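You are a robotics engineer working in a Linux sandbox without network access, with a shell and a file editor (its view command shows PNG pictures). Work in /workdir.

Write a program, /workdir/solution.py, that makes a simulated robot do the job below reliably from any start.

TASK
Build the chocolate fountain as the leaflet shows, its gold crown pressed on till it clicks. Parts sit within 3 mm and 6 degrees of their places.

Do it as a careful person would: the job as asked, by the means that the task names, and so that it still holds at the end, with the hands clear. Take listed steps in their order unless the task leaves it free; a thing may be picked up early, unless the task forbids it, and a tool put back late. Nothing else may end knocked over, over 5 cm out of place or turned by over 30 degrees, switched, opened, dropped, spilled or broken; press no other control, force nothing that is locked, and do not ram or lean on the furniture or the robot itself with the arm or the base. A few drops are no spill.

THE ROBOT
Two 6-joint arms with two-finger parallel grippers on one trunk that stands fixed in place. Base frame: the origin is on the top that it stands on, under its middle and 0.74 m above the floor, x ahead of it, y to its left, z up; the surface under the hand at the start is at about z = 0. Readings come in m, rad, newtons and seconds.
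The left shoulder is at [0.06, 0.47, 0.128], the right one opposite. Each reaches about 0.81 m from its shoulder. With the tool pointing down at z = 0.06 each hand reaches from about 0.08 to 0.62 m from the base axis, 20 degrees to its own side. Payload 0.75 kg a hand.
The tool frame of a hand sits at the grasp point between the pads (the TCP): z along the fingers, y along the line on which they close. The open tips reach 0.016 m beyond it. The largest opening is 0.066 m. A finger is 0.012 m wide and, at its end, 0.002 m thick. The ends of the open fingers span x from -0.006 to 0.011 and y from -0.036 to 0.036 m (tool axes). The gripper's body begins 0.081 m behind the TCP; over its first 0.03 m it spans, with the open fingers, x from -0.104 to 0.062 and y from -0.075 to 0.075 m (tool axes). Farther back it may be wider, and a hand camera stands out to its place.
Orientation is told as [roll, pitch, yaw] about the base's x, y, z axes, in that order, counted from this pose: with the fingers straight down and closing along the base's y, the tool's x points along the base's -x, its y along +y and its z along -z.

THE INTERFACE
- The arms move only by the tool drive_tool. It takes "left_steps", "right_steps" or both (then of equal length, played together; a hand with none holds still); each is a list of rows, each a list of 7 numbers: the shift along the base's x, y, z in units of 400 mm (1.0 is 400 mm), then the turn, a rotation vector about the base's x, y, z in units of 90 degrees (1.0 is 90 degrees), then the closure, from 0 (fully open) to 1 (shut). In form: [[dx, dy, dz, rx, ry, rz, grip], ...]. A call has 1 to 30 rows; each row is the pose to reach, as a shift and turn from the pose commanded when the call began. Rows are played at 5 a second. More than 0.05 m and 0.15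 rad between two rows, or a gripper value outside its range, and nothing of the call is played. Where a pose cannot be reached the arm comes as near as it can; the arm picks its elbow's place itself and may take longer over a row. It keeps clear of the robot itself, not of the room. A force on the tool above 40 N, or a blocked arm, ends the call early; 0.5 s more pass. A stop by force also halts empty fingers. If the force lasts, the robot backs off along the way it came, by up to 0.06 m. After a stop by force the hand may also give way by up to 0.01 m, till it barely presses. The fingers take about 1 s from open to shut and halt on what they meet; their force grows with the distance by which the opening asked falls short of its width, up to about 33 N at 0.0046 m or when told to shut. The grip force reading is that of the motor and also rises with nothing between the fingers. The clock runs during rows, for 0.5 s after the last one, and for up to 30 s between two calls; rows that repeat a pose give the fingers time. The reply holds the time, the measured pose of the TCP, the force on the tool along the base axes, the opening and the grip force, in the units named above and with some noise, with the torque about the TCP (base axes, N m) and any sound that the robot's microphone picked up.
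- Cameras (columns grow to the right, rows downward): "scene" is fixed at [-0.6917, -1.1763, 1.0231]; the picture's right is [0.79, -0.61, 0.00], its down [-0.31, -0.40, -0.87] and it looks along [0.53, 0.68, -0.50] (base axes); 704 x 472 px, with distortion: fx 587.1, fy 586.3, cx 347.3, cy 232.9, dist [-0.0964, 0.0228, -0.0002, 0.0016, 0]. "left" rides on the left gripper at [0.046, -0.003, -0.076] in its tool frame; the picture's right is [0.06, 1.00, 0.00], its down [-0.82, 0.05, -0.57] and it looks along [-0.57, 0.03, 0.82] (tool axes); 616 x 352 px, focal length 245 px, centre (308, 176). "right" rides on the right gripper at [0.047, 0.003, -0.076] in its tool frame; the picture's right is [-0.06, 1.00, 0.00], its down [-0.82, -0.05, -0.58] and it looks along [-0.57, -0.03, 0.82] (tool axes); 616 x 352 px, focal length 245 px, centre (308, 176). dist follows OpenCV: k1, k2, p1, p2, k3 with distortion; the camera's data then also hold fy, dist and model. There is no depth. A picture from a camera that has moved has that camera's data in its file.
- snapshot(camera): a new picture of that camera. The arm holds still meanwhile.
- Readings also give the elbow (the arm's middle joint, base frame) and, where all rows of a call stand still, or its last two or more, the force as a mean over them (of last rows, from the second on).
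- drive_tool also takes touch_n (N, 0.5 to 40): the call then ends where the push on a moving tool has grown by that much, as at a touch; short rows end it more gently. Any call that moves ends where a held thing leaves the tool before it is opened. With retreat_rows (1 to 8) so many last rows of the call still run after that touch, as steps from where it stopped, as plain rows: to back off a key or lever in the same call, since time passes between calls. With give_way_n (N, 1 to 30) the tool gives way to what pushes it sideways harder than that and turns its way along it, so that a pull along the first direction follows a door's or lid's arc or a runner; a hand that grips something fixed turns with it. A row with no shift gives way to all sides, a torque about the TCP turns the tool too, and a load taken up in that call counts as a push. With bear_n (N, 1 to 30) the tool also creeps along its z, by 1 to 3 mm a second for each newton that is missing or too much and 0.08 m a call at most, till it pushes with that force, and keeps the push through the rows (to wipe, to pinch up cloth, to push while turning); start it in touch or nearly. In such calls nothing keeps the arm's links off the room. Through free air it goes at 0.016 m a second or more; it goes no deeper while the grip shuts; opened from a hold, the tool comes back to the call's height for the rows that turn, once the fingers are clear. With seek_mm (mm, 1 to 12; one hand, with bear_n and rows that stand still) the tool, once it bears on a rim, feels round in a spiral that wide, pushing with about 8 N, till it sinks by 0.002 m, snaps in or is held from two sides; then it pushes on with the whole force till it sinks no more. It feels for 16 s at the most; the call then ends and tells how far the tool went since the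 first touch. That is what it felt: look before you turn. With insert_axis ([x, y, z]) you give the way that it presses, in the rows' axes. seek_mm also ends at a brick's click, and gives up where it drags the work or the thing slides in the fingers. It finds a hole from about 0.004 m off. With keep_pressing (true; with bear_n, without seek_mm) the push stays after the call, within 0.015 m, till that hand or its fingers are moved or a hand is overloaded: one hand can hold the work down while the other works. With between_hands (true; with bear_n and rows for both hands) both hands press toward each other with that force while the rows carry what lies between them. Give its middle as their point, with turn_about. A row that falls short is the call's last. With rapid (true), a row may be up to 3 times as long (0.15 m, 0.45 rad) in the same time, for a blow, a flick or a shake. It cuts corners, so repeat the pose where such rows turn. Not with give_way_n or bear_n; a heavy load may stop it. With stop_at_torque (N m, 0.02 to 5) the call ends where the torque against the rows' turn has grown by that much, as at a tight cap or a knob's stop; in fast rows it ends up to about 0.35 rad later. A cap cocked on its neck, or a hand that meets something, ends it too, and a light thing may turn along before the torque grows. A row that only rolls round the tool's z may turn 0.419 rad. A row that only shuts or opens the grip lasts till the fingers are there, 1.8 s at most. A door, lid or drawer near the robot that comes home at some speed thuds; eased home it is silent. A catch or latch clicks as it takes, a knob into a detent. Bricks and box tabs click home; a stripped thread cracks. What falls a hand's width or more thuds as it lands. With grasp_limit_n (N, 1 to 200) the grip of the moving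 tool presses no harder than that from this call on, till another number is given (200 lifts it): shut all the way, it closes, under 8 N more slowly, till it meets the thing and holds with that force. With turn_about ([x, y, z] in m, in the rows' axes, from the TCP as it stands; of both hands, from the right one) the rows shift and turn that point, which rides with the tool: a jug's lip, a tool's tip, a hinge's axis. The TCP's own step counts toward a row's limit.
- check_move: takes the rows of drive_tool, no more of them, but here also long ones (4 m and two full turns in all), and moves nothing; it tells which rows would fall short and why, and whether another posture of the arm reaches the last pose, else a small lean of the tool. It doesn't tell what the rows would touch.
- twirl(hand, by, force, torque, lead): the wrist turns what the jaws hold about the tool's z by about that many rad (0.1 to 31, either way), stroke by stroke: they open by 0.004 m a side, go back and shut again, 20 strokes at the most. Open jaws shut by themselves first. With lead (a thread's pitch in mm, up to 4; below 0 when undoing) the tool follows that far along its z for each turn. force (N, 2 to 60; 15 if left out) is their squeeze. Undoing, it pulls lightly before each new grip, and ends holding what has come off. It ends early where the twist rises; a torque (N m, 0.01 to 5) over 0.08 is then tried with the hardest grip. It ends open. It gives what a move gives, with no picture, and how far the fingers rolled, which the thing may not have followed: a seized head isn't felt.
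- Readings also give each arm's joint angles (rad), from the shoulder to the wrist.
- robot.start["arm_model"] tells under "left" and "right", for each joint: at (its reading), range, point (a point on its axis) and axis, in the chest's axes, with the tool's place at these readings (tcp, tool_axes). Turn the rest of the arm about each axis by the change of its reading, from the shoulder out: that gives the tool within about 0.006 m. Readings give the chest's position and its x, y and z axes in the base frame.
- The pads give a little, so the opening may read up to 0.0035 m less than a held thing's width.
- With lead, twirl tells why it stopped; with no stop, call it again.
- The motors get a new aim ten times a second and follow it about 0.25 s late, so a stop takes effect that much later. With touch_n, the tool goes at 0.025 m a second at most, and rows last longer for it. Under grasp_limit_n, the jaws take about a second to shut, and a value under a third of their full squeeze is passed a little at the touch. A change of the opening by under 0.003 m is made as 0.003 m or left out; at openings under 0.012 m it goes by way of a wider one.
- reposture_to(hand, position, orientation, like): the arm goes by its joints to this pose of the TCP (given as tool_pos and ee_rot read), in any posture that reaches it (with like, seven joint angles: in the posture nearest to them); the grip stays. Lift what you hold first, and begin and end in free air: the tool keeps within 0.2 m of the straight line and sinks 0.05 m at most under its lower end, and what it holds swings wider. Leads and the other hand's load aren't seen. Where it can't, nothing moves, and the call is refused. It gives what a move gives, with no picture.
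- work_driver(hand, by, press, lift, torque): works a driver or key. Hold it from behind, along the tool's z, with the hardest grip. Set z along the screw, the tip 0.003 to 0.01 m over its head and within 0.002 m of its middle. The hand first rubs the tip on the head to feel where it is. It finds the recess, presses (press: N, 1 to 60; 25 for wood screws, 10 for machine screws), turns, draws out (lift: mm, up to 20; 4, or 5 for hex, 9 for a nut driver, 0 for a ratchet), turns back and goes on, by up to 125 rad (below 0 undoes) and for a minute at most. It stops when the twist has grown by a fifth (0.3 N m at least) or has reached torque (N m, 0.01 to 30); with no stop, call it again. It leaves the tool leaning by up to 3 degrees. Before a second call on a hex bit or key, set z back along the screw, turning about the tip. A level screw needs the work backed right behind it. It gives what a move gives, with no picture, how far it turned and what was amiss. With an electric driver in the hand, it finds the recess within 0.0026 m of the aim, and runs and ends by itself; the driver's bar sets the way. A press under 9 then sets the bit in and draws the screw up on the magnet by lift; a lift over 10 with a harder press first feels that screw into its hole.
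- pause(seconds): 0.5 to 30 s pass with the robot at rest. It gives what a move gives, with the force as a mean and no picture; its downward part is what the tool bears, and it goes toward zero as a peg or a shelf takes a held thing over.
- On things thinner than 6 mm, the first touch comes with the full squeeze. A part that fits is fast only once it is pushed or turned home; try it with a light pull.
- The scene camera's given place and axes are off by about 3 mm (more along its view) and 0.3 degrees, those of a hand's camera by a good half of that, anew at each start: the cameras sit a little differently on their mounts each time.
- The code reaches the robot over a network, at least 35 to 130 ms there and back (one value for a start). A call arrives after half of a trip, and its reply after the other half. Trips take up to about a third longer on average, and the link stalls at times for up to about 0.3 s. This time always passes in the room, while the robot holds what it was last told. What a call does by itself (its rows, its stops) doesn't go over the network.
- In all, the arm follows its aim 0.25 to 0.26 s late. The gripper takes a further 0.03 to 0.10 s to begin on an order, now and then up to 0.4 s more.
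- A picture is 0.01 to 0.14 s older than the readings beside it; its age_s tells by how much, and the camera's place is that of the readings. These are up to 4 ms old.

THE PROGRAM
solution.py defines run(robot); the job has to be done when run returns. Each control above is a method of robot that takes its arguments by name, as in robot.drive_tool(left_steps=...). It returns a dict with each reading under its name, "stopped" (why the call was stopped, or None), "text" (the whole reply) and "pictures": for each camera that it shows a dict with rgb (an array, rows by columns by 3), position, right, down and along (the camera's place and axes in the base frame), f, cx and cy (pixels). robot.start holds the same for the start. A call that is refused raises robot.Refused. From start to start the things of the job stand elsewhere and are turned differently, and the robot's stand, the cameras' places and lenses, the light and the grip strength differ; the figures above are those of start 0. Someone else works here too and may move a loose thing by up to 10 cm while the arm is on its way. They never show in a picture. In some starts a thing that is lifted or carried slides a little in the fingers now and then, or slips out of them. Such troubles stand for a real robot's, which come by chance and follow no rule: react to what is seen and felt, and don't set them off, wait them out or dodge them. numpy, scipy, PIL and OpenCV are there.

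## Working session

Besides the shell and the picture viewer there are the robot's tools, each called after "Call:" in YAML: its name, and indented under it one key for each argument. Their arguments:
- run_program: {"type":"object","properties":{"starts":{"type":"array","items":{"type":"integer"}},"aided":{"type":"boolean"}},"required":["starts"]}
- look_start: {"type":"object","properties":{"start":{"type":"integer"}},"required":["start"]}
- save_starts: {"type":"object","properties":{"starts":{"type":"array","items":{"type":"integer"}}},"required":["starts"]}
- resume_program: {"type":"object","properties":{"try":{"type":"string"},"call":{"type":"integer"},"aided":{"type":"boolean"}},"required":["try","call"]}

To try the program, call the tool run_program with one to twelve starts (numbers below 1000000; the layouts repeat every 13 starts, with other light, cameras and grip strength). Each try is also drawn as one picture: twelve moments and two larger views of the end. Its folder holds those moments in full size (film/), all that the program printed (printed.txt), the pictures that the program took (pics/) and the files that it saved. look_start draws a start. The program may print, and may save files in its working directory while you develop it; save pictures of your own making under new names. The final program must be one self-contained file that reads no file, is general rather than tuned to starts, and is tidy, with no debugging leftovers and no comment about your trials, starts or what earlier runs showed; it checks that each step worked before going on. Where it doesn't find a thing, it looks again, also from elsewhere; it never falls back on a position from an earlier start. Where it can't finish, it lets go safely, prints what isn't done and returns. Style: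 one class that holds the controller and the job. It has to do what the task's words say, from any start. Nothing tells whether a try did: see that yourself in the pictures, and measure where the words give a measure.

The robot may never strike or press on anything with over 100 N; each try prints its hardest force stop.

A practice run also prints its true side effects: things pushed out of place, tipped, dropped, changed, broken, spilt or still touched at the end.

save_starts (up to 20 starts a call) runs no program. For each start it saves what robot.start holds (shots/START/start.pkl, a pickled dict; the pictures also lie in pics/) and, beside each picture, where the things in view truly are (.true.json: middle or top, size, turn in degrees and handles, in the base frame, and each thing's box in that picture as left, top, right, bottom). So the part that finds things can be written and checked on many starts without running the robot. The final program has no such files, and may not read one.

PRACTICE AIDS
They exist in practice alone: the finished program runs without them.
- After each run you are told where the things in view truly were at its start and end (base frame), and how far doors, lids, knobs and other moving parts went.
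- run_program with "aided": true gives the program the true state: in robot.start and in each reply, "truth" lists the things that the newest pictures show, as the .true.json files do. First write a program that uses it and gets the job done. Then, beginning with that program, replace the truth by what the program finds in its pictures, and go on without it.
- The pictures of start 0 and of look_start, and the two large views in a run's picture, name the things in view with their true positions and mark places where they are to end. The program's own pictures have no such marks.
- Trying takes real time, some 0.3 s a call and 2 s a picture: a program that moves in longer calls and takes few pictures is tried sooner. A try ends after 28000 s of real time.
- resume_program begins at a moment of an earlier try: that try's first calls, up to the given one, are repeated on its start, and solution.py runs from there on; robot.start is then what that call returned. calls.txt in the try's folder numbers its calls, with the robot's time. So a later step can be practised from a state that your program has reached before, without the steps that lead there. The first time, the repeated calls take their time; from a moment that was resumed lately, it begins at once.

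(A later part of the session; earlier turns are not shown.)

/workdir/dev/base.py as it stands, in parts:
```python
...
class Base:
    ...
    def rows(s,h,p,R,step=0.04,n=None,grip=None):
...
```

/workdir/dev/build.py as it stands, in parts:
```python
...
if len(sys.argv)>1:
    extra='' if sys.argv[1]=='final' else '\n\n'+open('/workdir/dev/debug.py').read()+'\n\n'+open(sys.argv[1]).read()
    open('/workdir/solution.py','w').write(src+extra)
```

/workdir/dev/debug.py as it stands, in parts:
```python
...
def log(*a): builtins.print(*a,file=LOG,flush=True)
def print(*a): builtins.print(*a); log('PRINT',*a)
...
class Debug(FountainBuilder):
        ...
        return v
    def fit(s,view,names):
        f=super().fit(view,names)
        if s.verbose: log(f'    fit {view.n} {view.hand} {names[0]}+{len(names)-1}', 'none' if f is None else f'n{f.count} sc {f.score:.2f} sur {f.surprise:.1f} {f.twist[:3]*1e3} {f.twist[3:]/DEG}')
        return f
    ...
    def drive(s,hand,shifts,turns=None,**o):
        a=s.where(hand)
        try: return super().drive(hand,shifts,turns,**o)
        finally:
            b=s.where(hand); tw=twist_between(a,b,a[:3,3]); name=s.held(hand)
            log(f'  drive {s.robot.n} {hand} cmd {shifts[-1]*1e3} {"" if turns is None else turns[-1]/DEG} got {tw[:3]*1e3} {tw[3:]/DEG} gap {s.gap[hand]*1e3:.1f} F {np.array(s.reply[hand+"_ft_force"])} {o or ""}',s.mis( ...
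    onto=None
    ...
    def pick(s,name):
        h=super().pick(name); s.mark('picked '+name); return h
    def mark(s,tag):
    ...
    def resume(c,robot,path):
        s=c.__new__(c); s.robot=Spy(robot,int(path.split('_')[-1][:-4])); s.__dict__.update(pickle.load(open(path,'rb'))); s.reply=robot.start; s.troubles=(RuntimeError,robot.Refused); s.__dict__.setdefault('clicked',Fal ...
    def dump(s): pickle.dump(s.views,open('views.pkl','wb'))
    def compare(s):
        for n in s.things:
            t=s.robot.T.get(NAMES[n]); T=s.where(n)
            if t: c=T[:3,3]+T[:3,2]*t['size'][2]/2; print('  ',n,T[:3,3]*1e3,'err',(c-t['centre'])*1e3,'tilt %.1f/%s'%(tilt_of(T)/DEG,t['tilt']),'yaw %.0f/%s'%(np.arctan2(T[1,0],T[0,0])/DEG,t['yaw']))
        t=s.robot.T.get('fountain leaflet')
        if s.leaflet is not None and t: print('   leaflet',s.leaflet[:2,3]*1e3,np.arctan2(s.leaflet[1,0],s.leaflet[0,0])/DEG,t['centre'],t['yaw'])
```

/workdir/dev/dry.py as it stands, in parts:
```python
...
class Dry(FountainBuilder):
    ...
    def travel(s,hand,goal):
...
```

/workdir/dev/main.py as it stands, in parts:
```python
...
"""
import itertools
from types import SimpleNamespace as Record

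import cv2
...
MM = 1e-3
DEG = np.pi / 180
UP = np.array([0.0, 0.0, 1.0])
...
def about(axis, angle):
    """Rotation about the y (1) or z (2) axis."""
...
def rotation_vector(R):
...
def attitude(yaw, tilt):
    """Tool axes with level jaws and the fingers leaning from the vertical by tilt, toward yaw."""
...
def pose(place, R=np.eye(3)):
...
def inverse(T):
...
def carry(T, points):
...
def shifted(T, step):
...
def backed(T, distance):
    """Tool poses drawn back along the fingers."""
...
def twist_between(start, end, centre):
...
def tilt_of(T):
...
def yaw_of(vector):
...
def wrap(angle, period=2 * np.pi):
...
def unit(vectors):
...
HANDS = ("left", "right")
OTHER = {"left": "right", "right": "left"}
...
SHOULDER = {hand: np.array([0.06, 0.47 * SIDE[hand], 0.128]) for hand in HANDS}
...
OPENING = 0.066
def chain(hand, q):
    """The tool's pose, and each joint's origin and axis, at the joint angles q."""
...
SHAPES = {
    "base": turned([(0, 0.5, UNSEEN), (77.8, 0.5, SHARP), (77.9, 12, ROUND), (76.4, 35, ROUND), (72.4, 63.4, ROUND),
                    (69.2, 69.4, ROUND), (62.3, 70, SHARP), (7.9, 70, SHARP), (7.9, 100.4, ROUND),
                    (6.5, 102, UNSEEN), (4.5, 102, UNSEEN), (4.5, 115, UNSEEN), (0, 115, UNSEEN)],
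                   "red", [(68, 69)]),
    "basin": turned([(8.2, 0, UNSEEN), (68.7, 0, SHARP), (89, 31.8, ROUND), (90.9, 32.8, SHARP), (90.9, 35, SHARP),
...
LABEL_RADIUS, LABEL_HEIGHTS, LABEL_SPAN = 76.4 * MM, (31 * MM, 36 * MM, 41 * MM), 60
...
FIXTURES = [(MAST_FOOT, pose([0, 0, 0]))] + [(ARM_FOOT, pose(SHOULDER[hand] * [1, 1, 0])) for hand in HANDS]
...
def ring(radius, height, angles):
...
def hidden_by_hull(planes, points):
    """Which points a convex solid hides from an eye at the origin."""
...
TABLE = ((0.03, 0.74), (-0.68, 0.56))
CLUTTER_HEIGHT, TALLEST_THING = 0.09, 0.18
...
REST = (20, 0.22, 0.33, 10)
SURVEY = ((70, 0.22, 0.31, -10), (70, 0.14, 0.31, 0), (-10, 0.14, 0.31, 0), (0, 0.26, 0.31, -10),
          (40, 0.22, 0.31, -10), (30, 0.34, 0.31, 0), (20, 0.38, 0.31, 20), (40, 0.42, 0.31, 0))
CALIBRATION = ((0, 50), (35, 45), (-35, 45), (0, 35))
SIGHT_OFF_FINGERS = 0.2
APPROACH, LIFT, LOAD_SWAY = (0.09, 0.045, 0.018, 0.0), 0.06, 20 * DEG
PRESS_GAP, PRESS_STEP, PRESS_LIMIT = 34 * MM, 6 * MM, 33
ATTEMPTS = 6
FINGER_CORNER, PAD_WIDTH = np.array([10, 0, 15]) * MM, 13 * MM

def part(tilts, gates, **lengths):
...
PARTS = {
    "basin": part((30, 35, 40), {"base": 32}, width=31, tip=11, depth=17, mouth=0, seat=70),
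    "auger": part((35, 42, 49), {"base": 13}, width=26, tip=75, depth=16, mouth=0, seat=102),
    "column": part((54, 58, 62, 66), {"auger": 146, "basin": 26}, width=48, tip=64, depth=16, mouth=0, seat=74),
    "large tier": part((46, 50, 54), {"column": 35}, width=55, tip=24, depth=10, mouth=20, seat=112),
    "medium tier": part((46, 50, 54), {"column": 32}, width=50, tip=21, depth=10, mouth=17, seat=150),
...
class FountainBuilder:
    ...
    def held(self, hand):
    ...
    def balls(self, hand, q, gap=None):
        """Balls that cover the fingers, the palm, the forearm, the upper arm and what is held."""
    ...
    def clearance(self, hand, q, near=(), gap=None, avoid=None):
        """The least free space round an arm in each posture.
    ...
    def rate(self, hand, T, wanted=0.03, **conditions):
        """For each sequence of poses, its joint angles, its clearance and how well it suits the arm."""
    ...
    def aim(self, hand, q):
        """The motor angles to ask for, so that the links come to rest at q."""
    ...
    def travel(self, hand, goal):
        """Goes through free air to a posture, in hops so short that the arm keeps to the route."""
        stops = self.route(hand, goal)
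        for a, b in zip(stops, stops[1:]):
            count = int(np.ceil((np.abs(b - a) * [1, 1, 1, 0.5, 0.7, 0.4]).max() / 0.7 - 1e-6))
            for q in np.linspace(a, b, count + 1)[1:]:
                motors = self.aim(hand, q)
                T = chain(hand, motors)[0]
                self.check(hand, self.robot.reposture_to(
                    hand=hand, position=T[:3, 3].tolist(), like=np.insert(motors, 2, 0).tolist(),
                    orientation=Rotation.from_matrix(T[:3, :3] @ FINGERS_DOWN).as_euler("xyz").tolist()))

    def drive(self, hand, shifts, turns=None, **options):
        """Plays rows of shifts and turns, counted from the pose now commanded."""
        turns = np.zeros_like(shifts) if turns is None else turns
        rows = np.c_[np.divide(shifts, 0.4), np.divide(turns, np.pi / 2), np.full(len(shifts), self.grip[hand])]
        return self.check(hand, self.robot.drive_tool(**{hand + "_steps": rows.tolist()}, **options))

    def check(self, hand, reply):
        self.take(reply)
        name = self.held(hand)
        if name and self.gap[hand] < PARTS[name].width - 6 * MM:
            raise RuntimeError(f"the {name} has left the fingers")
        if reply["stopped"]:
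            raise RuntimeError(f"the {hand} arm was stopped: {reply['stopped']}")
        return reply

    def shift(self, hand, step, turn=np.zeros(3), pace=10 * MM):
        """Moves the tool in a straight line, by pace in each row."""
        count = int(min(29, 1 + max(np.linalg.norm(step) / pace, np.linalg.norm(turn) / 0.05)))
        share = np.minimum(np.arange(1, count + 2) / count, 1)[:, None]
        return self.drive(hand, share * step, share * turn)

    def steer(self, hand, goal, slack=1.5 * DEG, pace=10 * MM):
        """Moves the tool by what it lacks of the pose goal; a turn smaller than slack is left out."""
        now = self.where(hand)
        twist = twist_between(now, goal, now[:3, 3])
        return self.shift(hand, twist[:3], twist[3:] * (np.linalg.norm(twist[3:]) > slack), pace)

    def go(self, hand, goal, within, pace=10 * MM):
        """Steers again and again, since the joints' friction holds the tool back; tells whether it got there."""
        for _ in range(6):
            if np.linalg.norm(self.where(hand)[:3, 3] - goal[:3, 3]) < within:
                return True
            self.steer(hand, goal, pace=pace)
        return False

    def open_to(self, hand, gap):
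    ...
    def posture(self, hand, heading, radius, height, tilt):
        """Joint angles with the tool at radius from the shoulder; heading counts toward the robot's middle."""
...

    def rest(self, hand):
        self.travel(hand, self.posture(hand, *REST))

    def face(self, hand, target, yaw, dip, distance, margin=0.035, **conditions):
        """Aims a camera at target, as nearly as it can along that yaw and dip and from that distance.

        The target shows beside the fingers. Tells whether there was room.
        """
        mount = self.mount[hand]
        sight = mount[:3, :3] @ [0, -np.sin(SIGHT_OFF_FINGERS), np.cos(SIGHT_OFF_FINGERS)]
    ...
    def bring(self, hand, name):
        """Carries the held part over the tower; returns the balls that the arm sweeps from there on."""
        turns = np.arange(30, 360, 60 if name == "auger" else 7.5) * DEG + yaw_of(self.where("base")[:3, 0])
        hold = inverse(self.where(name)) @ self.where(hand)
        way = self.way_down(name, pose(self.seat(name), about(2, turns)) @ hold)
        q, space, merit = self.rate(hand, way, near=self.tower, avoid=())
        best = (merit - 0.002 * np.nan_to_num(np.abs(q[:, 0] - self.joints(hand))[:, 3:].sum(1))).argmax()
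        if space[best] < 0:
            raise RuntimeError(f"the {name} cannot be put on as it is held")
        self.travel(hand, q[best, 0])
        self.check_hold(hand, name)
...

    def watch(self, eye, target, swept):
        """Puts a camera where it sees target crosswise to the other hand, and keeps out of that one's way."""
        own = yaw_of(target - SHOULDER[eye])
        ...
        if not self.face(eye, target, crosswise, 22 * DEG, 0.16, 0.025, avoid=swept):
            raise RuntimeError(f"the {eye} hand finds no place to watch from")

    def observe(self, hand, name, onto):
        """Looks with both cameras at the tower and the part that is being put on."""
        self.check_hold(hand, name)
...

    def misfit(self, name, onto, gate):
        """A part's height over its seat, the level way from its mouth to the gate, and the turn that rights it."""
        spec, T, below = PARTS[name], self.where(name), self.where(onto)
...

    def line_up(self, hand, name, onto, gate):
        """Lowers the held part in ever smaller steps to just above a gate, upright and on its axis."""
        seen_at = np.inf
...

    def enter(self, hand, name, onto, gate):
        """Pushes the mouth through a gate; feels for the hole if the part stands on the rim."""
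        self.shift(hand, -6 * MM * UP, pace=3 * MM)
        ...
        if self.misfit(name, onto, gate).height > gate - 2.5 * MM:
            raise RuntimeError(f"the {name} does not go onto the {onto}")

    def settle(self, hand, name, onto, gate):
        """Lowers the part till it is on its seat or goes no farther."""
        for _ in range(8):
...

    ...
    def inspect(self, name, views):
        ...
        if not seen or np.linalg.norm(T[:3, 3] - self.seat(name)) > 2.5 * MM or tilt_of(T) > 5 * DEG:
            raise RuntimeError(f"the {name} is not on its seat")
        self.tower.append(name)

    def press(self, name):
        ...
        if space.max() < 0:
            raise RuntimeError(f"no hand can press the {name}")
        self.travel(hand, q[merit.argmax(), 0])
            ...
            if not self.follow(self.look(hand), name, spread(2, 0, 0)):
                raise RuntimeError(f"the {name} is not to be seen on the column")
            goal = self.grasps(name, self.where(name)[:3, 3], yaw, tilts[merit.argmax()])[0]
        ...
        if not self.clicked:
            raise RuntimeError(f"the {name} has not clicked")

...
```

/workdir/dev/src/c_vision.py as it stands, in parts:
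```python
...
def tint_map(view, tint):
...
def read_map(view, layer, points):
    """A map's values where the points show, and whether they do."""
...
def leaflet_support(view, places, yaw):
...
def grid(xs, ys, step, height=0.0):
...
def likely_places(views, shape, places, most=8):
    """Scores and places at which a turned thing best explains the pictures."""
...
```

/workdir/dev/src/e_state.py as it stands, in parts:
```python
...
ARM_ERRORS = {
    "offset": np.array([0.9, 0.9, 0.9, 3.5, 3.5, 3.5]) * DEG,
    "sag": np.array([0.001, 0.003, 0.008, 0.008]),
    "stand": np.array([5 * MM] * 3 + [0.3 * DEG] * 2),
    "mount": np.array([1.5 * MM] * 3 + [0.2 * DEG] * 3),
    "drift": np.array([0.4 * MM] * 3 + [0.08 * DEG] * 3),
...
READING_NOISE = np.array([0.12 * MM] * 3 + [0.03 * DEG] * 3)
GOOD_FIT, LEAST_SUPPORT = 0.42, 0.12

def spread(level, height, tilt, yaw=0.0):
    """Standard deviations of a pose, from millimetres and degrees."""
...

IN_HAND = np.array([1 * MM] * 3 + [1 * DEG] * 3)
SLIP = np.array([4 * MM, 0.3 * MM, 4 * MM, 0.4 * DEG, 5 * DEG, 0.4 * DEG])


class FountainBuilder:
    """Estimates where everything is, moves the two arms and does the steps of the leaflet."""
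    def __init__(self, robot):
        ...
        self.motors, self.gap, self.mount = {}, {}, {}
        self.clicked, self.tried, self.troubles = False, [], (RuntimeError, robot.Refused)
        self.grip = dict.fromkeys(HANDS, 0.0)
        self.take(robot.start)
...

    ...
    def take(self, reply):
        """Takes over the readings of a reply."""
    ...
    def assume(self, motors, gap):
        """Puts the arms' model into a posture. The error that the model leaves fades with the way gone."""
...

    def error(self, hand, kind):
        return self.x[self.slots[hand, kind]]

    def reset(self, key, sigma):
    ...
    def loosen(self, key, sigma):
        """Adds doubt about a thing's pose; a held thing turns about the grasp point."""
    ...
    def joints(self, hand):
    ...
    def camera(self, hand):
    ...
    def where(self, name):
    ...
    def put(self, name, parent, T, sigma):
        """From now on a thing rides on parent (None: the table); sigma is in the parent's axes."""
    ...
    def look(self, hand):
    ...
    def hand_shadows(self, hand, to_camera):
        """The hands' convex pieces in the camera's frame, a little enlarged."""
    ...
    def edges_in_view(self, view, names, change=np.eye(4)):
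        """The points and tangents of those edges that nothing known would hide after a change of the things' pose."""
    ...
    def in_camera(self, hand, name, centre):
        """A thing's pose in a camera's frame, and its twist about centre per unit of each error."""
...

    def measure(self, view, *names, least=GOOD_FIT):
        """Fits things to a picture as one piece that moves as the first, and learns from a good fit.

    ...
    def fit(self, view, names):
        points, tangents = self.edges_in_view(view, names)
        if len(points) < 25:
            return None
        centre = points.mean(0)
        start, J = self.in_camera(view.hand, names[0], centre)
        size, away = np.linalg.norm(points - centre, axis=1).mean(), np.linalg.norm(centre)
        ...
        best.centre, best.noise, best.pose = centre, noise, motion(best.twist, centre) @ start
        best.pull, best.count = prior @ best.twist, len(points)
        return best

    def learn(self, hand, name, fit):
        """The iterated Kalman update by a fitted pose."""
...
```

```bash
cd /workdir && cp -r dev/src dev/src_ctx5a && python3 - <<'E'
import sys; sys.path.insert(0,'dev'); from ed import sub
# ---- a_geom
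sub('a_','import itertools\n','import itertools\nfrom contextlib import contextmanager\n')
# ---- d_plan
sub('d_','''APPROACH, LIFT, LOAD_SWAY = (0.09, 0.045, 0.018, 0.0), 0.06, 20 * DEG
PRESS_GAP, PRESS_STEP, PRESS_LIMIT = 34 * MM, 6 * MM, 33
ATTEMPTS = 6
''','''APPROACH, CLOSING_IN, LIFT, LOAD_SWAY = (0.09, 0.045, 0.018), (0.008, 0.003, 0.0), 0.06, 20 * DEG
PRESS_GAP, PRESS_STEP, PRESS_LIMIT = 34 * MM, 6 * MM, 38
EMPTY_GAP = 3 * MM
ATTEMPTS = 10
AUGER_TURNS = (30 * DEG, 50 * DEG, 10 * DEG)
''')
# ---- e_state
sub('e_','GOOD_FIT, LEAST_SUPPORT = 0.42, 0.12','SURE_FIT, GOOD_FIT, FAINT_FIT, LEAST_SUPPORT = 0.55, 0.42, 0.28, 0.12')
sub('e_','''SLIP = np.array([4 * MM, 0.3 * MM, 4 * MM, 0.4 * DEG, 5 * DEG, 0.4 * DEG])
''','''CREEP = np.array([0.35 * MM, 0.05 * MM, 0.35 * MM, 0.2 * DEG, 0.5 * DEG, 0.2 * DEG])
SLIP = np.array([4 * MM, 0.3 * MM, 4 * MM, 0.4 * DEG, 5 * DEG, 0.4 * DEG])
''')
sub('e_','''        self.clicked, self.tried, self.troubles = False, [], (RuntimeError, robot.Refused)
''','''        self.clicked, self.base_seen, self.misses, self.origin = False, True, 0, None
        self.troubles = (RuntimeError, robot.Refused)
''')
sub('e_','''    def error(self, hand, kind):
''','''    @contextmanager
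    def as_in(self, view):
        """Puts the arms' model back to where a picture was taken, for the time being."""
        now = self.motors, self.gap
        self.assume(view.motors, view.gap)
        yield
        self.assume(*now)

    def error(self, hand, kind):
''')
s=open('dev/src/e_state.py').read()
a=s.index('    def measure(self'); b=s.index('        points, tangents = self.edges_in_view(view, names)')
s=s[:a]+'''    def measure(self, view, name, least=GOOD_FIT):
        """Fits a thing to a picture and learns from a good fit; tells whether it was one."""
        with self.as_in(view):
            fit = self.fit(view, name)
            good = fit.score >= least * SHAPES[name].clarity
            if good:
                self.learn(view.hand, name, fit)
        return good

    def follow(self, view, name, sigma):
        """Like measure, for a thing that may have been moved by about sigma."""
        with self.as_in(view):
            steady, before = self.fit(view, name), self.P.copy()
            self.loosen(name, sigma)
            fit = self.fit(view, name)
            if fit.score < steady.score + 0.04:
                fit, self.P = steady, before
            good = fit.score >= GOOD_FIT * SHAPES[name].clarity
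            if good:
                self.learn(view.hand, name, fit)
            else:
                self.P = before
        return good

    def guess(self, views, name, parent, poses, sigma):
        """Puts a thing at that one of the poses on which two views agree best; tells whether it is sure."""
        def agreement(T):
            self.put(name, parent, T, sigma)
            scores = []
            for view in views:
                with self.as_in(view):
                    if np.linalg.norm(T[:3, 3] - self.where(view.hand)[:3, 3]) < 0.45:
                        scores.append(self.fit(view, name).score)
            return min(sorted(scores + [0])[-min(2, len(views)):])

        if SHAPES[name].helix:
            poses = [T @ pose(np.zeros(3), about(2, yaw)) for T in poses for yaw in np.arange(0, 360, 30) * DEG]
        return agreement(max(poses, key=agreement)) >= SURE_FIT * SHAPES[name].clarity

    def fit(self, view, name):
        """The likeliest pose of a thing in a picture; the base stands for all that is built on it."""
        names = self.tower if name == "base" else [name]
'''+s[b:]
s=s.replace('''        if len(points) < 25:
            return None
''','''        if len(points) < 25:
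            return Record(score=0)
''').replace('self.in_camera(view.hand, names[0], centre)','self.in_camera(view.hand, name, centre)').replace('''        best.pull, best.count = prior @ best.twist, len(points)
''','''        best.pull = prior @ best.twist
''')
open('dev/src/e_state.py','w').write(s)
# ---- f_move
sub('f_','''                self.check(hand, self.robot.reposture_to(''','''                self.check(self.robot.reposture_to(''')
sub('f_','''        return self.check(hand, self.robot.drive_tool(**{hand + "_steps": rows.tolist()}, **options))

    def check(self, hand, reply):
        self.take(reply)
        name = self.held(hand)
        if name and self.gap[hand] < PARTS[name].width - 6 * MM:
            raise RuntimeError(f"the {name} has left the fingers")
        if reply["stopped"]:
            raise RuntimeError(f"the {hand} arm was stopped: {reply['stopped']}")
        return reply
''','''        self.check(self.robot.drive_tool(**{hand + "_steps": rows.tolist()}, **options))

    def check(self, reply):
        before = self.gap
        self.take(reply)
        for hand in HANDS:
            if self.held(hand) and self.gap[hand] < before[hand] - 2.5 * MM:
                raise RuntimeError(f"the {self.held(hand)} has slipped")
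        if reply["stopped"]:
            raise RuntimeError(reply["stopped"])
''')
sub('f_','        return self.drive(hand, share * step, share * turn)','        self.drive(hand, share * step, share * turn)')
sub('f_','        return self.shift(hand, twist[:3], twist[3:] *','        self.shift(hand, twist[:3], twist[3:] *')
sub('f_','''        """Steers again and again, since the joints' friction holds the tool back; tells whether it got there."""
        for _ in range(6):
            if np.linalg.norm(self.where(hand)[:3, 3] - goal[:3, 3]) < within:
                return True
            self.steer(hand, goal, pace=pace)
        return False
''','''        """Steers again and again, since the joints' friction holds the tool back."""
        for _ in range(6):
            if self.miss(hand, goal) > within:
                self.steer(hand, goal, pace=pace)

    def miss(self, hand, goal):
        return np.linalg.norm(self.where(hand)[:3, 3] - goal[:3, 3])
''')
sub('f_','''    def rest(self, hand):
        self.travel(hand, self.posture(hand, *REST))
''','''    def rest(self, hand):
        self.travel(hand, self.posture(hand, *REST))

    def hand_for(self, place):
        """The hand that is nearer to a place, with the other one put out of its way."""
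        hand = min(HANDS, key=lambda hand: np.linalg.norm(place - SHOULDER[hand]))
        self.rest(OTHER[hand])
        return hand
''')
E
cat > dev/src/g_find.py <<'E'

    # ------------------------------------------------------------ finding the things

    def survey(self, turn=0):
        """Pictures of the table from above."""
        views = []
        for hand in HANDS:
            self.rest(OTHER[hand])
            for heading, *others in SURVEY:
                self.travel(hand, self.posture(hand, heading + turn, *others))
                views.append(self.look(hand))
        return views

    def look_round(self, hand, target, distance, angles):
        """Yields views of target; angles are pairs of a yaw off the shoulder's line and a dip, in degrees."""
        for side, dip in angles:
            if self.face(hand, target, yaw_of(target - SHOULDER[hand]) + side * DEG, dip * DEG, distance):
                yield self.look(hand)

    def locate(self, views):
        """Notes in each view where its camera was and which pixels the hands leave free."""
        for view in views:
            with self.as_in(view):
                view.camera = self.camera(view.hand)[0]
                hulls = self.hand_shadows(view.hand, inverse(view.camera))
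            pixels = grid((2, view.size[0]), (2, view.size[1]), 4)
            rays = 0.3 * ((pixels - np.r_[view.centre, 0]) / view.f + UP)
            hidden = np.any([hidden_by_hull(planes, rays) for planes in hulls], axis=0)
            view.free = cv2.resize((~hidden).astype(np.uint8).reshape(len(np.unique(pixels[:, 1])), -1),
                                   tuple(view.size), interpolation=cv2.INTER_NEAREST) > 0
            view.soft = cv2.GaussianBlur(view.directions, (0, 0), 1.3)
        return views

    def find_base(self, views):
        """Takes the biggest red patch on the table for the base."""
        patches = [(0, None)]
        for view in self.locate(views):
            red = cv2.morphologyEx(tint_map(view, "red").astype(np.uint8), cv2.MORPH_OPEN, np.ones((2, 2)))
            for contour in cv2.findContours(red, cv2.RETR_EXTERNAL, cv2.CHAIN_APPROX_SIMPLE)[0]:
                corners = (cv2.convexHull(contour)[:, 0] - view.centre) / view.f
                rays = np.c_[corners, np.ones(len(corners))] @ view.camera[:3, :3].T
                if len(rays) > 4 and unit(rays)[:, 2].max() < -0.35:
                    spots = view.camera[:3, 3] + rays * (0.04 - view.camera[2, 3]) / rays[:, 2:]
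                    middle, sides, _ = cv2.minAreaRect(spots[:, :2].astype(np.float32))
                    if TABLE[0][0] < middle[0] < TABLE[0][1] and TABLE[1][0] < middle[1] < TABLE[1][1]:
                        patches.append((min(sides), middle))
        width, middle = max(patches, key=lambda patch: patch[0])
        if width > 0.09:
            self.put("base", None, pose([*middle, 0]), spread(25, 0, 0))
        return width > 0.09

    def calibrate(self, hand):
        """Learns an arm's errors by looking at the base from several sides; returns the views that showed it."""
        views = self.look_round(hand, self.where("base")[:3, 3] + 0.05 * UP, 0.22, CALIBRATION)
        good = [view for view in views if self.measure(view, "base", SURE_FIT)]
        if len(good) < 2:
            raise RuntimeError(f"the {hand} camera cannot make out the base")
        return good

    def read_label(self, views):
        """Turns the base so that its x axis points to its label, as a corner of its hexagonal spindle does."""
        T, angles = self.where("base"), np.arange(360) * DEG
        redness, count = np.zeros((2, 360))
        for view, height in itertools.product(self.locate(views), LABEL_HEIGHTS):
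            points = carry(T, ring(LABEL_RADIUS, height, angles))
            colours, seen = read_map(view, view.image, carry(inverse(view.camera), points))
            seen &= (unit(view.camera[:3, 3] - points) * (ring(1, 0, angles) @ T[:3, :3].T)).sum(1) > 0.25
            redness += seen * (colours[:, 0] > 1.35 * colours[:, 1])
            count += seen
        label = (count - 2 * redness) / (count + 1)
        score = sum(np.roll(label, shift) for shift in range(-LABEL_SPAN // 2, LABEL_SPAN // 2 + 1))
        self.things["base"].pose[:3, :3] @= about(2, angles[score.argmax()])

    def vacant(self, places, name):
        """At which places a thing could stand, given the others that are known."""
        others = [(SHAPES[other], self.where(other))
                  for other, thing in self.things.items() if thing.parent is None and other != name]
        return np.all([np.linalg.norm(places - T[:3, 3], axis=-1) > 0.85 * (shape.radius + SHAPES[name].radius)
                       for shape, T in others + FIXTURES], axis=0)

    def candidates(self, views, name, xs=TABLE[0], ys=TABLE[1]):
        """Scores and places at which a thing may stand on the table."""
        places = grid(xs, ys, 4 * MM)
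        return likely_places(views, SHAPES[name], places[self.vacant(places, name)])

    def find_leaflet(self, views):
        places, best = grid((0.3, TABLE[0][1]), (-0.5, 0.5), 5 * MM), (LEAST_SUPPORT / 2, None)
        for yaw in np.arange(-10, 11, 2) * DEG:
            support, share = np.sum([leaflet_support(view, places, yaw) for view in views], axis=0)
            score = support / (share + 1)
            if score.max() > best[0]:
                best = score.max(), pose(places[score.argmax()], about(2, yaw))
        self.leaflet = best[1]

    def explore(self):
        """Finds the base, learns the arms' errors from it and finds all the parts."""
        views = self.survey()
        if not self.find_base(views):
            views += self.survey(turn=12)
            if not self.find_base(views):
                raise RuntimeError("the base is not to be seen")
        close = []
        for hand in HANDS[::-1]:
            self.rest(OTHER[hand])
            close += self.calibrate(hand)
            self.rest(hand)
        self.read_label(close)
        self.find_leaflet(self.locate(views))
        loose = [name for name in SHAPES if name not in ("base", "auger")]
        found = [(score, name, place) for name in loose for score, place in self.candidates(views, name)]
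        for score, name, place in sorted(found, key=lambda candidate: -candidate[0]):
            if score > LEAST_SUPPORT and name not in self.things and self.vacant(place, name):
                self.put(name, None, pose(place), ON_TABLE)
        for name in loose:
            if name not in self.things or self.confirm(views, name) < 2:
                self.search_table(name, turn=-12)
        self.put("auger", "holder", shifted(self.where("holder"), SHAPES["holder"].height * UP), ON_PEG)
        self.floor = 0

    def confirm(self, views, name):
        """Fits a thing to the views that were taken near it; returns how many of them show it."""
        near = [view for view in self.locate(views) if np.linalg.norm((self.where(name) - view.camera)[:3, 3]) < 0.48]
        return sum(self.measure(view, name, SURE_FIT) for view in near)

    def spot(self, views, name, *region):
        """Tells whether the views show a thing on the table, and puts it there."""
        places = [pose(place) for _, place in self.candidates(self.locate(views), name, *region)]
        return self.guess(views, name, None, places, ON_TABLE) and self.confirm(views, name) > 0

    def search_table(self, name, last=None, turn=0):
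        """Looks for a thing on the table: first round its last place, then all over. Returns the views."""
        views = []
        if last is not None:
            views = list(self.look_round(self.hand_for(last), last, 0.3, SEARCH))
            if len(views) > 1 and self.spot(views, name, *(last[:2, None] + [-0.15, 0.15])):
                return views
        views += self.survey(turn)
        if not self.spot(views, name):
            raise RuntimeError(f"the {name} is not to be found")
        return views

    def search_tower(self, name):
        """Tells whether a part is on the tower, on its seat or stuck above it."""
        seat = self.seat(name)
        views = list(self.look_round(self.hand_for(seat), seat + SHAPES[name].height / 2 * UP, 0.2, SIDE_VIEWS))
        for view in views:
            self.measure(view, "base")
        heights = np.arange(0, PARTS[name].gates[0][1] + 5 * MM, 10 * MM)
        return len(views) > 1 and self.guess(views, name, "base", pose(seat + heights[:, None] * UP), ON_TOWER) \
            and self.confirm(views, name) > 0

    def search_holder(self):
        """Finds the holder again and tells whether the auger is on it."""
        views = self.search_table("holder", self.where("holder")[:3, 3])
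        top = shifted(self.where("holder"), SHAPES["holder"].height * UP)
        return self.guess(views, "auger", "holder", [top], ON_PEG)

    def search(self, name):
        """Finds a part that has left its place."""
        last = self.where(name)[:3, 3] * [1, 1, 0]
        self.floor = TALLEST_THING
        try:
            if np.linalg.norm(last - self.where("base")[:3, 3]) < 0.1 and self.search_tower(name):
                return self.accept(name)
            if name != "auger" or not self.search_holder():
                self.search_table(name, last)
        except self.troubles:
            self.put(name, None, pose(last), ON_TABLE)
            raise
        finally:
            self.floor = 0

    def search_base(self, hand):
        views = self.look_round(hand, self.where("base")[:3, 3] + 0.05 * UP, 0.32, SEARCH)
        self.base_seen = any(self.follow(view, "base", spread(40, 0, 0)) for view in views)
        if not self.base_seen:
            raise RuntimeError("the base is not to be found")
        if "auger" not in self.tower:
            self.read_label(self.calibrate(hand))
E
cat > dev/src/h_pick.py <<'E'

    # ------------------------------------------------------------ picking up

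    def grasps(self, name, foot, yaws, tilt):
        """Tool poses that grip an upright part from the directions yaws."""
        R, past = attitude(yaws, tilt), PARTS[name].depth * np.sin(tilt) - PAD_WIDTH / 2 * np.cos(tilt)
        return pose(foot + ring(past, PARTS[name].tip, yaws) - R @ FINGER_CORNER, R)

    def seat(self, name):
        return self.where("base")[:3, 3] + PARTS[name].seat * UP

    def hover(self, name):
        """The height over its seat at which a part is well clear of the tower."""
        top = max(self.where(below)[2, 3] + SHAPES[below].height for below in self.tower)
        return top + 0.035 - PARTS[name].seat

    def way_down(self, name, seated):
        """For tool poses with the part on its seat: the ways from above the tower to there and away."""
        high = self.hover(name) * UP
        return np.stack([shifted(seated, high), shifted(seated, high / 2), seated, backed(seated, 0.07)], 1)

    def allowed(self, hand, q, margin):
        """Whether the robot lets a hand come into a posture, and by margin nearer to its own foot."""
        now, T = chain(hand, self.motors[hand])[0], chain(hand, self.aim(hand, q))[0]
        step = T[:3, 3] - now[:3, 3] + margin * (unit((SHOULDER[hand] - T[:3, 3]) * [1, 1, 0]) - UP)
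        row = np.r_[step / 0.4, rotation_vector(T[:3, :3] @ now[:3, :3].T) / (np.pi / 2), 0]
        return "no clear posture" not in self.robot.check_move(**{hand + "_steps": [row.tolist()]})["text"]

    def plan(self, name):
        """Chooses the hand, the lean of its fingers and the side from which it takes a part."""
        yaws, options = np.arange(0, 360, 7.5) * DEG, []
        near = [name] + {"holder": ["holder"], "base": self.tower, None: []}[self.things[name].parent]
        for hand, tilt in itertools.product(HANDS, PARTS[name].tilts):
            way = self.way_down(name, self.grasps(name, self.seat(name), yaws, tilt))
            _, room, ease = self.rate(hand, way, near=[name] + self.tower, gap=PARTS[name].width, avoid=())
            grasp = self.grasps(name, self.where(name)[:3, 3], yaws, tilt)
            way = np.stack([backed(grasp, APPROACH[0]), backed(grasp, APPROACH[1]), grasp, shifted(grasp, LIFT * UP)], 1)
            q, space, merit = self.rate(hand, way, near=near, gap=OPENING, avoid=())
            space = np.minimum(space, room[ease.argmax()])
            merit += ease.max() + 2 * np.minimum(space, 12 * MM) + 0.01 * min(tilt, 30 * DEG)
            options += [Record(hand=hand, tilt=tilt, yaw=yaws[i], q=q[i], space=space[i], merit=merit[i])
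                        for i in np.flatnonzero(space > 3 * MM)]
        options.sort(key=lambda option: -option.merit)
        for margin in (8 * MM, 3 * MM, 0):
            for option in options[:40]:
                if self.allowed(option.hand, option.q[2], margin):
                    return option
        raise RuntimeError(f"no hand can get at the {name}")

    def sight(self, hand, name):
        """Makes sure that a thing still stands where it did, and corrects its place."""
        view = self.look(hand)
        if SHAPES[name].helix:
            self.guess([view], name, self.things[name].parent, [self.where(name)], ON_PEG)
        if not self.follow(view, name, spread(6, 0, 0)):
            raise RuntimeError(f"the {name} is not where it was")

    def pick(self, name):
        """Takes a part from where it stands and lifts it."""
        plan, spec = self.plan(name), PARTS[name]
        hand, standing = plan.hand, "holder" if self.things[name].parent == "holder" else name
        self.rest(OTHER[hand])
        self.open_to(hand, OPENING)
        if self.face(hand, self.where(name)[:3, 3], plan.yaw, 55 * DEG, 0.3):
            self.sight(hand, standing)
        self.travel(hand, plan.q[0])
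        for distances in [[back] for back in APPROACH] + [CLOSING_IN]:
            self.sight(hand, name)
            goal = self.grasps(name, self.where(name)[:3, 3], np.array([plan.yaw]), plan.tilt)[0]
            for back in distances:
                self.steer(hand, backed(goal, back), slack=(1.5 if back in APPROACH else 4) * DEG)
        self.go(hand, goal, 2.5 * MM)
        if self.miss(hand, goal) > 3.5 * MM:
            raise RuntimeError(f"the fingers do not get round the {name}")
        self.open_to(hand, 0)
        if not spec.width - 6 * MM < self.gap[hand] < spec.width + 3 * MM:
            raise RuntimeError(f"the fingers have no proper hold of the {name}")
        if self.things[name].parent != "base":
            self.origin = self.where(name)[:3, 3] * [1, 1, 0]
        self.misses = 0
        self.put(name, hand, self.where(name), IN_HAND)
        self.check_hold(hand, name)
        self.reset((hand, "load"), 1.5 * ARM_ERRORS["sag"])
        self.lift_clear(hand, name)
        self.check_hold(hand, name)

    def lift_clear(self, hand, name):
        """Draws the held part straight up; in short steps as long as it is on the tower or on the holder."""
        start, foot = self.where(hand), self.where(name)[:3, 3]
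        over = [other for other in ("base", "holder") if np.linalg.norm((foot - self.where(other)[:3, 3])[:2]) < 0.03]
        top = PARTS[name].seat + self.hover(name) if "base" in over else LIFT + 0.02 * len(over)
        for height in np.arange(foot[2] + 8 * MM, top - 0.03, 8 * MM) if over else ():
            self.steer(hand, shifted(start, (height - foot[2]) * UP), pace=4 * MM)
        self.go(hand, shifted(start, max(0, top - foot[2]) * UP), 12 * MM, pace=5 * MM)

    def sees_hold(self, hand, name):
        """Finds out how a part now sits in the fingers; tells whether that could be seen."""
        view = self.look(hand)
        self.loosen(name, CREEP)
        return self.follow(view, name, SLIP) or self.follow(view, name, 2.5 * SLIP) or self.measure(view, name, FAINT_FIT)

    def check_hold(self, hand, name):
        if not self.sees_hold(hand, name):
            raise RuntimeError(f"the {name} is not to be made out in the fingers")

    def set_down(self, hand, name):
        """Stands the held part on a free spot of the table, near where it came from, and lets go."""
        self.rest(OTHER[hand])
        hold, turns = inverse(self.where(name)) @ self.where(hand), about(2, np.arange(0, 360, 20) * DEG)
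        spots = np.repeat(self.origin + grid((-0.12, 0.13), (-0.12, 0.13), 0.04), len(turns), 0)
        stood = pose(spots, np.tile(turns, (len(spots) // len(turns), 1, 1))) @ hold
        way = np.stack([shifted(stood, LIFT * UP), stood, backed(stood, 0.07)], 1)
        q, space, merit = self.rate(hand, way, near=[name], avoid=())
        order = np.argsort(0.05 * np.linalg.norm(spots - self.origin, axis=1) - merit)[:30]
        best = next((i for i in order if space[i] > 5 * MM and self.allowed(hand, q[i, 1], 3 * MM)), None)
        if best is None:
            raise RuntimeError(f"there is no room to put the {name} down")
        self.travel(hand, q[best, 0])
        self.sees_hold(hand, name)
        standing = stood[best] @ inverse(hold)
        for height in (0.03, 0.014, 0.006, 0.001, -0.002):
            self.steer(hand, shifted(standing @ inverse(self.where(name)) @ self.where(hand), height * UP), pace=5 * MM)
        self.put(name, None, pose(self.where(name)[:3, 3] * [1, 1, 0]), ON_TABLE)
        self.release(hand, name)

    def release(self, hand, name):
        self.reset((hand, "load"), ARM_ERRORS["load"])
        self.open_to(hand, PARTS[name].width + 14 * MM)
        self.go(hand, backed(self.where(hand), 0.07), 12 * MM, pace=6 * MM)
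E
cat > dev/src/i_place.py <<'E'

    # ------------------------------------------------------------ putting on

    def bring(self, hand, name):
        """Carries the held part upright over the tower; returns the balls that the arm sweeps from there on."""
        turns = np.arange(30, 360, 60 if name == "auger" else 7.5) * DEG + yaw_of(self.where("base")[:3, 0])
        for _ in range(3):
            hold = inverse(self.where(name)) @ self.where(hand)
            way = self.way_down(name, pose(self.seat(name), about(2, turns)) @ hold)
            q, space, merit = self.rate(hand, way, near=self.tower, avoid=())
            best = (merit - 0.002 * np.nan_to_num(np.abs(q[:, 0] - self.joints(hand))[:, 3:].sum(1))).argmax()
            if space[best] < 0:
                break
            self.travel(hand, q[best, 0])
            self.check_hold(hand, name)
            if tilt_of(self.where(name)) < 6 * DEG:
                return np.concatenate(self.balls(hand, q[best]), 1).reshape(-1, 4)
        raise RuntimeError(f"the {name} cannot be put on as it is held")

    def watch(self, eye, target, swept):
        """Puts a camera where it sees target crosswise to the other hand, and keeps out of that one's way."""
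        own = yaw_of(target - SHOULDER[eye])
        crosswise = own + wrap(yaw_of(self.where(OTHER[eye])[:3, 1]) - own, np.pi)
        if not self.face(eye, target, crosswise, 22 * DEG, 0.16, 0.025, avoid=swept):
            raise RuntimeError(f"the {eye} hand finds no place to watch from")

    def observe(self, hand, name, onto):
        """Looks with both cameras at the tower and the part that is being put on."""
        self.check_hold(hand, name)
        view = self.look(OTHER[hand])
        self.base_seen = self.measure(view, "base") or self.measure(view, "base", FAINT_FIT)
        if not self.base_seen:
            raise RuntimeError("the base is not where it was")
        if onto != "base":
            self.measure(view, onto)
        self.measure(view, name)

    def misfit(self, name, onto, gate):
        """A part's height over its seat, the level way from its mouth to the gate, and the turn that rights it."""
        spec, T, below = PARTS[name], self.where(name), self.where(onto)
        mouth = T[:3, 3] + spec.mouth * T[:3, 2]
        centre = below[:3, 3] + below[:3, 2] * (spec.seat + gate + spec.mouth - below[2, 3])
        turn = np.cross(T[:3, 2], UP)
        if name == "auger":
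            turn[2] = wrap(yaw_of(self.where("base")[:3, 0]) + AUGER_TURNS[self.misses] - yaw_of(T[:3, 0]), 60 * DEG)
        return Record(height=mouth[2] - spec.mouth - spec.seat, mouth=mouth, aside=(centre - mouth) * [1, 1, 0], turn=turn)

    def line_up(self, hand, name, onto, gate):
        """Lowers the held part in ever smaller steps to just above a gate, upright and on its axis."""
        seen_at = np.inf
        for _ in range(50):
            left = self.misfit(name, onto, gate).height - gate
            if not 0.65 * seen_at - 1 * MM < left < seen_at + 4 * MM:
                self.observe(hand, name, onto)
                seen_at = left
            misfit = self.misfit(name, onto, gate)
            left = misfit.height - gate
            astray = np.linalg.norm(misfit.aside) > 1.5 * MM + 0.3 * abs(left) or tilt_of(self.where(name)) > 3 * DEG
            if left < (-2.5 * MM if astray else 1.3 * MM):
                return
            turn = misfit.turn * (left > 10 * MM and np.linalg.norm(misfit.turn) > 0.7 * DEG)
            drop = min(0, left - 15 * MM) if astray else np.clip(0.3 * left, 1 * MM, 25 * MM)
            step = (misfit.aside * (0.9 if left > 10 * MM else 0.6) - drop * UP
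                    + np.cross(turn, self.where(hand)[:3, 3] - misfit.mouth))
            self.shift(hand, step, turn, pace=6 * MM)
        raise RuntimeError(f"the {name} does not come into line with the {onto}")

    def enter(self, hand, name, onto, gate):
        """Pushes the mouth through a gate; feels for the hole if the part stands on the rim."""
        self.shift(hand, -6 * MM * UP, pace=3 * MM)
        self.observe(hand, name, onto)
        if self.misfit(name, onto, gate).height > gate - 2.5 * MM:
            self.drive(hand, np.zeros((3, 3)), bear_n=5, seek_mm=3, insert_axis=[0, 0, -1])
            self.observe(hand, name, onto)
        if self.misfit(name, onto, gate).height > gate - 2.5 * MM:
            raise RuntimeError(f"the {name} does not go onto the {onto}")

    def settle(self, hand, name, onto, gate):
        """Lowers the part till it is on its seat or goes no farther."""
        for _ in range(8):
            height = self.misfit(name, onto, gate).height
            if height < 0.5 * MM:
                return
            self.shift(hand, -min(height + 1 * MM, 12 * MM) * UP, pace=4 * MM)
            self.observe(hand, name, onto)
            if self.misfit(name, onto, gate).height > height - 0.2 * min(height, 12 * MM):
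                return

    def put_on(self, name):
        hand, spec = self.things[name].parent, PARTS[name]
        swept = self.bring(hand, name)
        self.clicked &= name != "crown"
        for onto, gate in spec.gates:
            self.watch(OTHER[hand], self.seat(name) + (gate + spec.mouth) * UP, swept)
            self.line_up(hand, name, onto, gate)
            self.enter(hand, name, onto, gate)
        self.settle(hand, name, *spec.gates[-1])
        self.put(name, "base", self.where(name), spread(0.6, 1, 0.8, 5 * (name == "auger")))
        self.release(hand, name)
        seen = False
        for view in map(self.look, HANDS):
            self.measure(view, "base")
            seen |= self.follow(view, name, spread(1, 6, 2))
        if seen:
            self.accept(name)
        if name not in self.tower:
            raise RuntimeError(f"the {name} is not on its seat")

    def accept(self, name):
        """Counts a part to the tower if it is on its seat."""
        T = self.where(name)
        if np.linalg.norm(T[:3, 3] - self.seat(name)) < 2.5 * MM and tilt_of(T) < 5 * DEG:
            self.tower.append(name)

    def press(self, name):
        """Sets both fingertips into the crown's bowl and bears down till it clicks."""
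        hand = self.hand_for(self.seat(name))
        self.open_to(hand, PRESS_GAP)
        yaw, tilts = yaw_of(self.seat(name) - SHOULDER[hand])[None], PARTS[name].tilts
        inside = np.concatenate([self.grasps(name, self.seat(name), yaw, tilt) for tilt in tilts])
        q, space, merit = self.rate(hand, np.stack([shifted(inside, 0.05 * UP), inside], 1), near=self.tower)
        if space.max() < 0:
            raise RuntimeError(f"no hand can press the {name}")
        self.travel(hand, q[merit.argmax(), 0])
        above = self.where(hand)
        try:
            for height in (0.03, 0.018, 0.008, 0.002):
                if not self.follow(self.look(hand), name, spread(2, 0, 0)):
                    raise RuntimeError(f"the {name} is not to be seen on the column")
                goal = self.grasps(name, self.where(name)[:3, 3], yaw, tilts[merit.argmax()])[0]
                self.steer(hand, shifted(goal, height * UP), pace=5 * MM)
            self.bear_down(hand)
        finally:
            self.open_to(hand, PRESS_GAP - 8 * MM)
            self.go(hand, above, 12 * MM, pace=6 * MM)
        self.follow(self.look(hand), name, spread(1, 2, 0))
        if not self.clicked:
            raise RuntimeError(f"the {name} has not clicked")

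    def bear_down(self, hand):
        """Pushes ever harder and keeps the tool from straying, till a click is heard; then eases off."""
        start, led = self.where(hand), np.zeros(6)
        while not self.clicked and self.reply[hand + "_ft_force"][2] < PRESS_LIMIT and led[2] > -0.12:
            now = self.where(hand)
            twist = twist_between(now, start, now[:3, 3])
            twist[2] = -PRESS_STEP
            self.shift(hand, twist[:3], twist[3:], pace=4 * MM)
            led += twist
        self.shift(hand, -led[:3], -led[3:], pace=6 * MM)
E
cat > dev/src/j_job.py <<'E'

    # ------------------------------------------------------------ the job

    def withdraw(self, hand):
        """Opens an empty hand and draws it back from whatever it is close to."""
        self.reset((hand, "load"), ARM_ERRORS["load"])
        self.open_to(hand, OPENING)
        if self.clearance(hand, self.joints(hand)[None])[0] < 0.025:
            self.go(hand, backed(self.where(hand), 0.07), 12 * MM, pace=6 * MM)

    def get_clear(self):
        """Lifts a part that is still held off what it is on, and frees the empty hands."""
        self.take(self.robot.pause(seconds=0.5))
        for hand in HANDS:
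            name = self.held(hand)
            if name and self.gap[hand] > EMPTY_GAP:
                self.lift_clear(hand, name)
                continue
            if name:
                self.put(name, None, pose(self.where(name)[:3, 3] * [1, 1, 0]), ON_TABLE)
            self.withdraw(hand)

    def recover(self, name):
        """After a mishap, finds out where the part is now. A hold that has failed too often is given up."""
        self.get_clear()
        hand = self.things[name].parent
        if not self.base_seen:
            self.search_base(OTHER[hand] if hand in HANDS else self.hand_for(self.seat(name)))
        if hand in HANDS:
            self.misses += 1
            if self.misses >= len(AUGER_TURNS) or not self.sees_hold(hand, name):
                self.set_down(hand, name)
        elif name not in self.tower:
            self.search(name)

    def add(self, name):
        """Does one step of the leaflet, and tries again where something goes wrong."""
        for attempt in range(ATTEMPTS):
            try:
                if attempt:
                    self.recover(name)
                if name not in self.tower:
                    if self.things[name].parent not in HANDS:
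                        self.pick(name)
                    self.put_on(name)
                if name == "crown" and not self.clicked:
                    self.press(name)
                return
            except self.troubles as trouble:
                print(f"Trouble with the {name}: {trouble}")
        raise RuntimeError(f"the {name} could not be put on")

    def finish(self):
        """Puts down what is still held and takes the hands away."""
        try:
            self.get_clear()
            for hand in filter(self.held, HANDS):
                self.set_down(hand, self.held(hand))
            for hand in HANDS:
                self.rest(hand)
        except self.troubles as trouble:
            print(f"The hands stay where they are: {trouble}")

    def build(self):
        """Does the whole job and tells what is left undone."""
        steps = list(PARTS)
        try:
            self.explore()
            while steps:
                self.add(steps[0])
                del steps[0]
        except self.troubles as trouble:
            print(f"Giving up: {trouble}")
        self.finish()
        print(f"Not done: {', '.join(steps)}" if steps else "The fountain is built and its crown has clicked.")


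def run(robot):
    FountainBuilder(robot).build()
E
python3 - <<'E'
import sys; sys.path.insert(0,'dev'); from ed import sub
sub('d_','SIGHT_OFF_FINGERS','SEARCH = ((0, 60), (45, 55), (-45, 55))\nSIDE_VIEWS = ((0, 30), (40, 30), (-40, 30))\nSIGHT_OFF_FINGERS')
sub('e_','IN_HAND = np','ON_TABLE, ON_PEG, ON_TOWER = spread(2.5, 0.1, 0.1, 15), spread(0.5, 0.5, 1, 15), spread(1.5, 4, 3, 15)\nIN_HAND = np')
D='/workdir/dev/debug.py'
sub(D,'''    def fit(s,view,names):
        f=super().fit(view,names)
        if s.verbose: log(f'    fit {view.n} {view.hand} {names[0]}+{len(names)-1}', 'none' if f is None else f'n{f.count} sc''','''    def guess(s,views,name,parent,poses,sigma):
        s.verbose=False
        try: r=super().guess(views,name,parent,poses,sigma)
        finally: s.verbose=True
        T=s.where(name); log(f'    guess {name} on {parent} {len(views)} views {len(poses)} poses -> {r} {T[:3,3]*1e3} yaw {yaw_of(T[:3,0])/DEG:.0f}'); return r
    def fit(s,view,name):
        f=super().fit(view,name)
        if s.verbose: log(f'    fit {view.n} {view.hand} {name}+0', 'none' if not hasattr(f,'twist') else f'n0 sc''')
sub(D,"print('  ',n,T[:3,3]*1e3,","log('  ',n,T[:3,3]*1e3,")
sub(D,"print('   leaflet'","log('   leaflet'")
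sub(D,"s.__dict__.setdefault('clicked',False); return s","[s.__dict__.setdefault(k,v) for k,v in dict(clicked=False,base_seen=True,misses=0,origin=None).items()]; return s")
sub(D,"        h=super().pick(name); s.mark('picked '+name); return h","        super().pick(name); s.mark('picked '+name)")
E
grep -n "yaw" dev/src/c_vision.py | head; cat dev/dry.py
```

```text
168:def leaflet_support(view, places, yaw):
171:    T = inverse(view.camera) @ pose(places, about(2, yaw))
# planning only: arms teleport, things are where the truth says
import sys; sys.path.insert(0,'/workdir/dev')
from off import *
import json
class Dry(FountainBuilder):
    def __init__(s,start):
        st=pickle.load(open(f'/workdir/shots/{start}/start.pkl','rb')); super().__init__(Record(start=st)); s.note=[]
        T={}
        for f in glob.glob(f'/workdir/shots/{start}/pics/*.true.json')+glob.glob(f'/workdir/shots/{start}/*.true.json'):
            d=json.load(open(f))
            for t in (d if isinstance(d,list) else d['things']): T[t['name']]=t
        s.T=T
        if start==8: T.update({k:v for k,v in oldlog('006_start8')[1].items() if k not in T})
        for n in SHAPES:
            if n!='auger': s.put(n,None,pose(np.r_[T[NAMES[n]]['centre'][:2],0]),np.zeros(6))
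        s.put('auger','holder',shifted(s.where('holder'),SHAPES['holder'].height*UP),np.zeros(6))
        t=T['fountain leaflet']; s.leaflet=pose(np.r_[t['centre'][:2],0],about(2,(t['yaw']+90)*DEG)); s.floor=0
        for h in HANDS: s.motors[h]=s.posture(h,*REST)
    def allowed(s,hand,q,margin):
        T=chain(hand,q)[0]; return np.linalg.norm((T[:3,3]-SHOULDER[hand])[:2])>0.125+margin
    def travel(s,hand,goal):
        stops=s.route(hand,goal)
        q=np.vstack([np.linspace(a,b,12) for a,b in zip(stops,stops[1:])]); T=chain(hand,q)[0]
        sway=np.arccos(np.clip(T[:,2,:3]@T[0,2,:3],-1,1)).max()/DEG
        s.note.append(f"{len(stops)}s z{T[:,2,3].max()*1e3:.0f} c{s.clearance(hand,q).min()*1e3:.0f}"+(f" SWAY{sway:.0f}" if s.held(hand) else ''))
        s.motors={**s.motors,hand:goal}
    def check_hold(s,*a): pass
    def jump(s,hand,T): s.motors={**s.motors,hand:joint_angles(hand,T)}
def dry(start):
    b=Dry(start)
    for name,spec in PARTS.items():
        b.note=[]; t=time.process_time(); p=None
        try:
            p=b.plan(name); h=p.hand; b.rest(OTHER[h]); b.gap={**b.gap,h:OPENING}
            if not b.face(h,b.where(name)[:3,3],p.yaw,55*DEG,0.3): b.note.append('NOFACE')
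            b.travel(h,p.q[0]); b.motors={**b.motors,h:p.q[2]}; b.gap={**b.gap,h:spec.width}
            b.put(name,h,b.where(name),np.zeros(6)); b.motors={**b.motors,h:p.q[3]}
            swept=b.bring(h,name); hold=inverse(b.where(name))@b.where(h)
            for onto,gate in spec.gates:
                b.watch(OTHER[h],b.seat(name)+(gate+spec.mouth)*UP,swept)
                b.jump(h,pose(b.seat(name)+gate*UP,b.where(name)[:3,:3])@hold)
            b.jump(h,pose(b.seat(name),b.where(name)[:3,:3])@hold); q=b.motors[h]
            b.put(name,'base',b.where(name),np.zeros(6)); b.tower.append(name); b.gap={**b.gap,h:spec.width+0.014}; b.jump(h,backed(b.where(h),0.07))
            print(start,f'{name:12}{h:6}t{p.tilt/DEG:.0f} sp{p.space*1e3:3.0f} r{np.linalg.norm((chain(h,p.q[2])[0][:3,3]-SHOULDER[h])[:2])*1e3:.0f}',(p.q[2]/DEG).round().astype(int),(q/DEG).round().astype(int),'|'.join(b.note),f'{time.process_time()-t:.1f}s')
        except RuntimeError as e:
            print(start,name,'FAIL',e,b.note)
            b.put(name,'base',pose(b.seat(name)),np.zeros(6)); b.tower.append(name)
            for h in HANDS: b.motors[h]=b.posture(h,*REST)
    for h in HANDS: b.rest(h)
if __name__=='__main__':
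    for s in eval(sys.argv[1]):
        try: dry(s)
        except KeyError as e: print(s,'missing',e)
```

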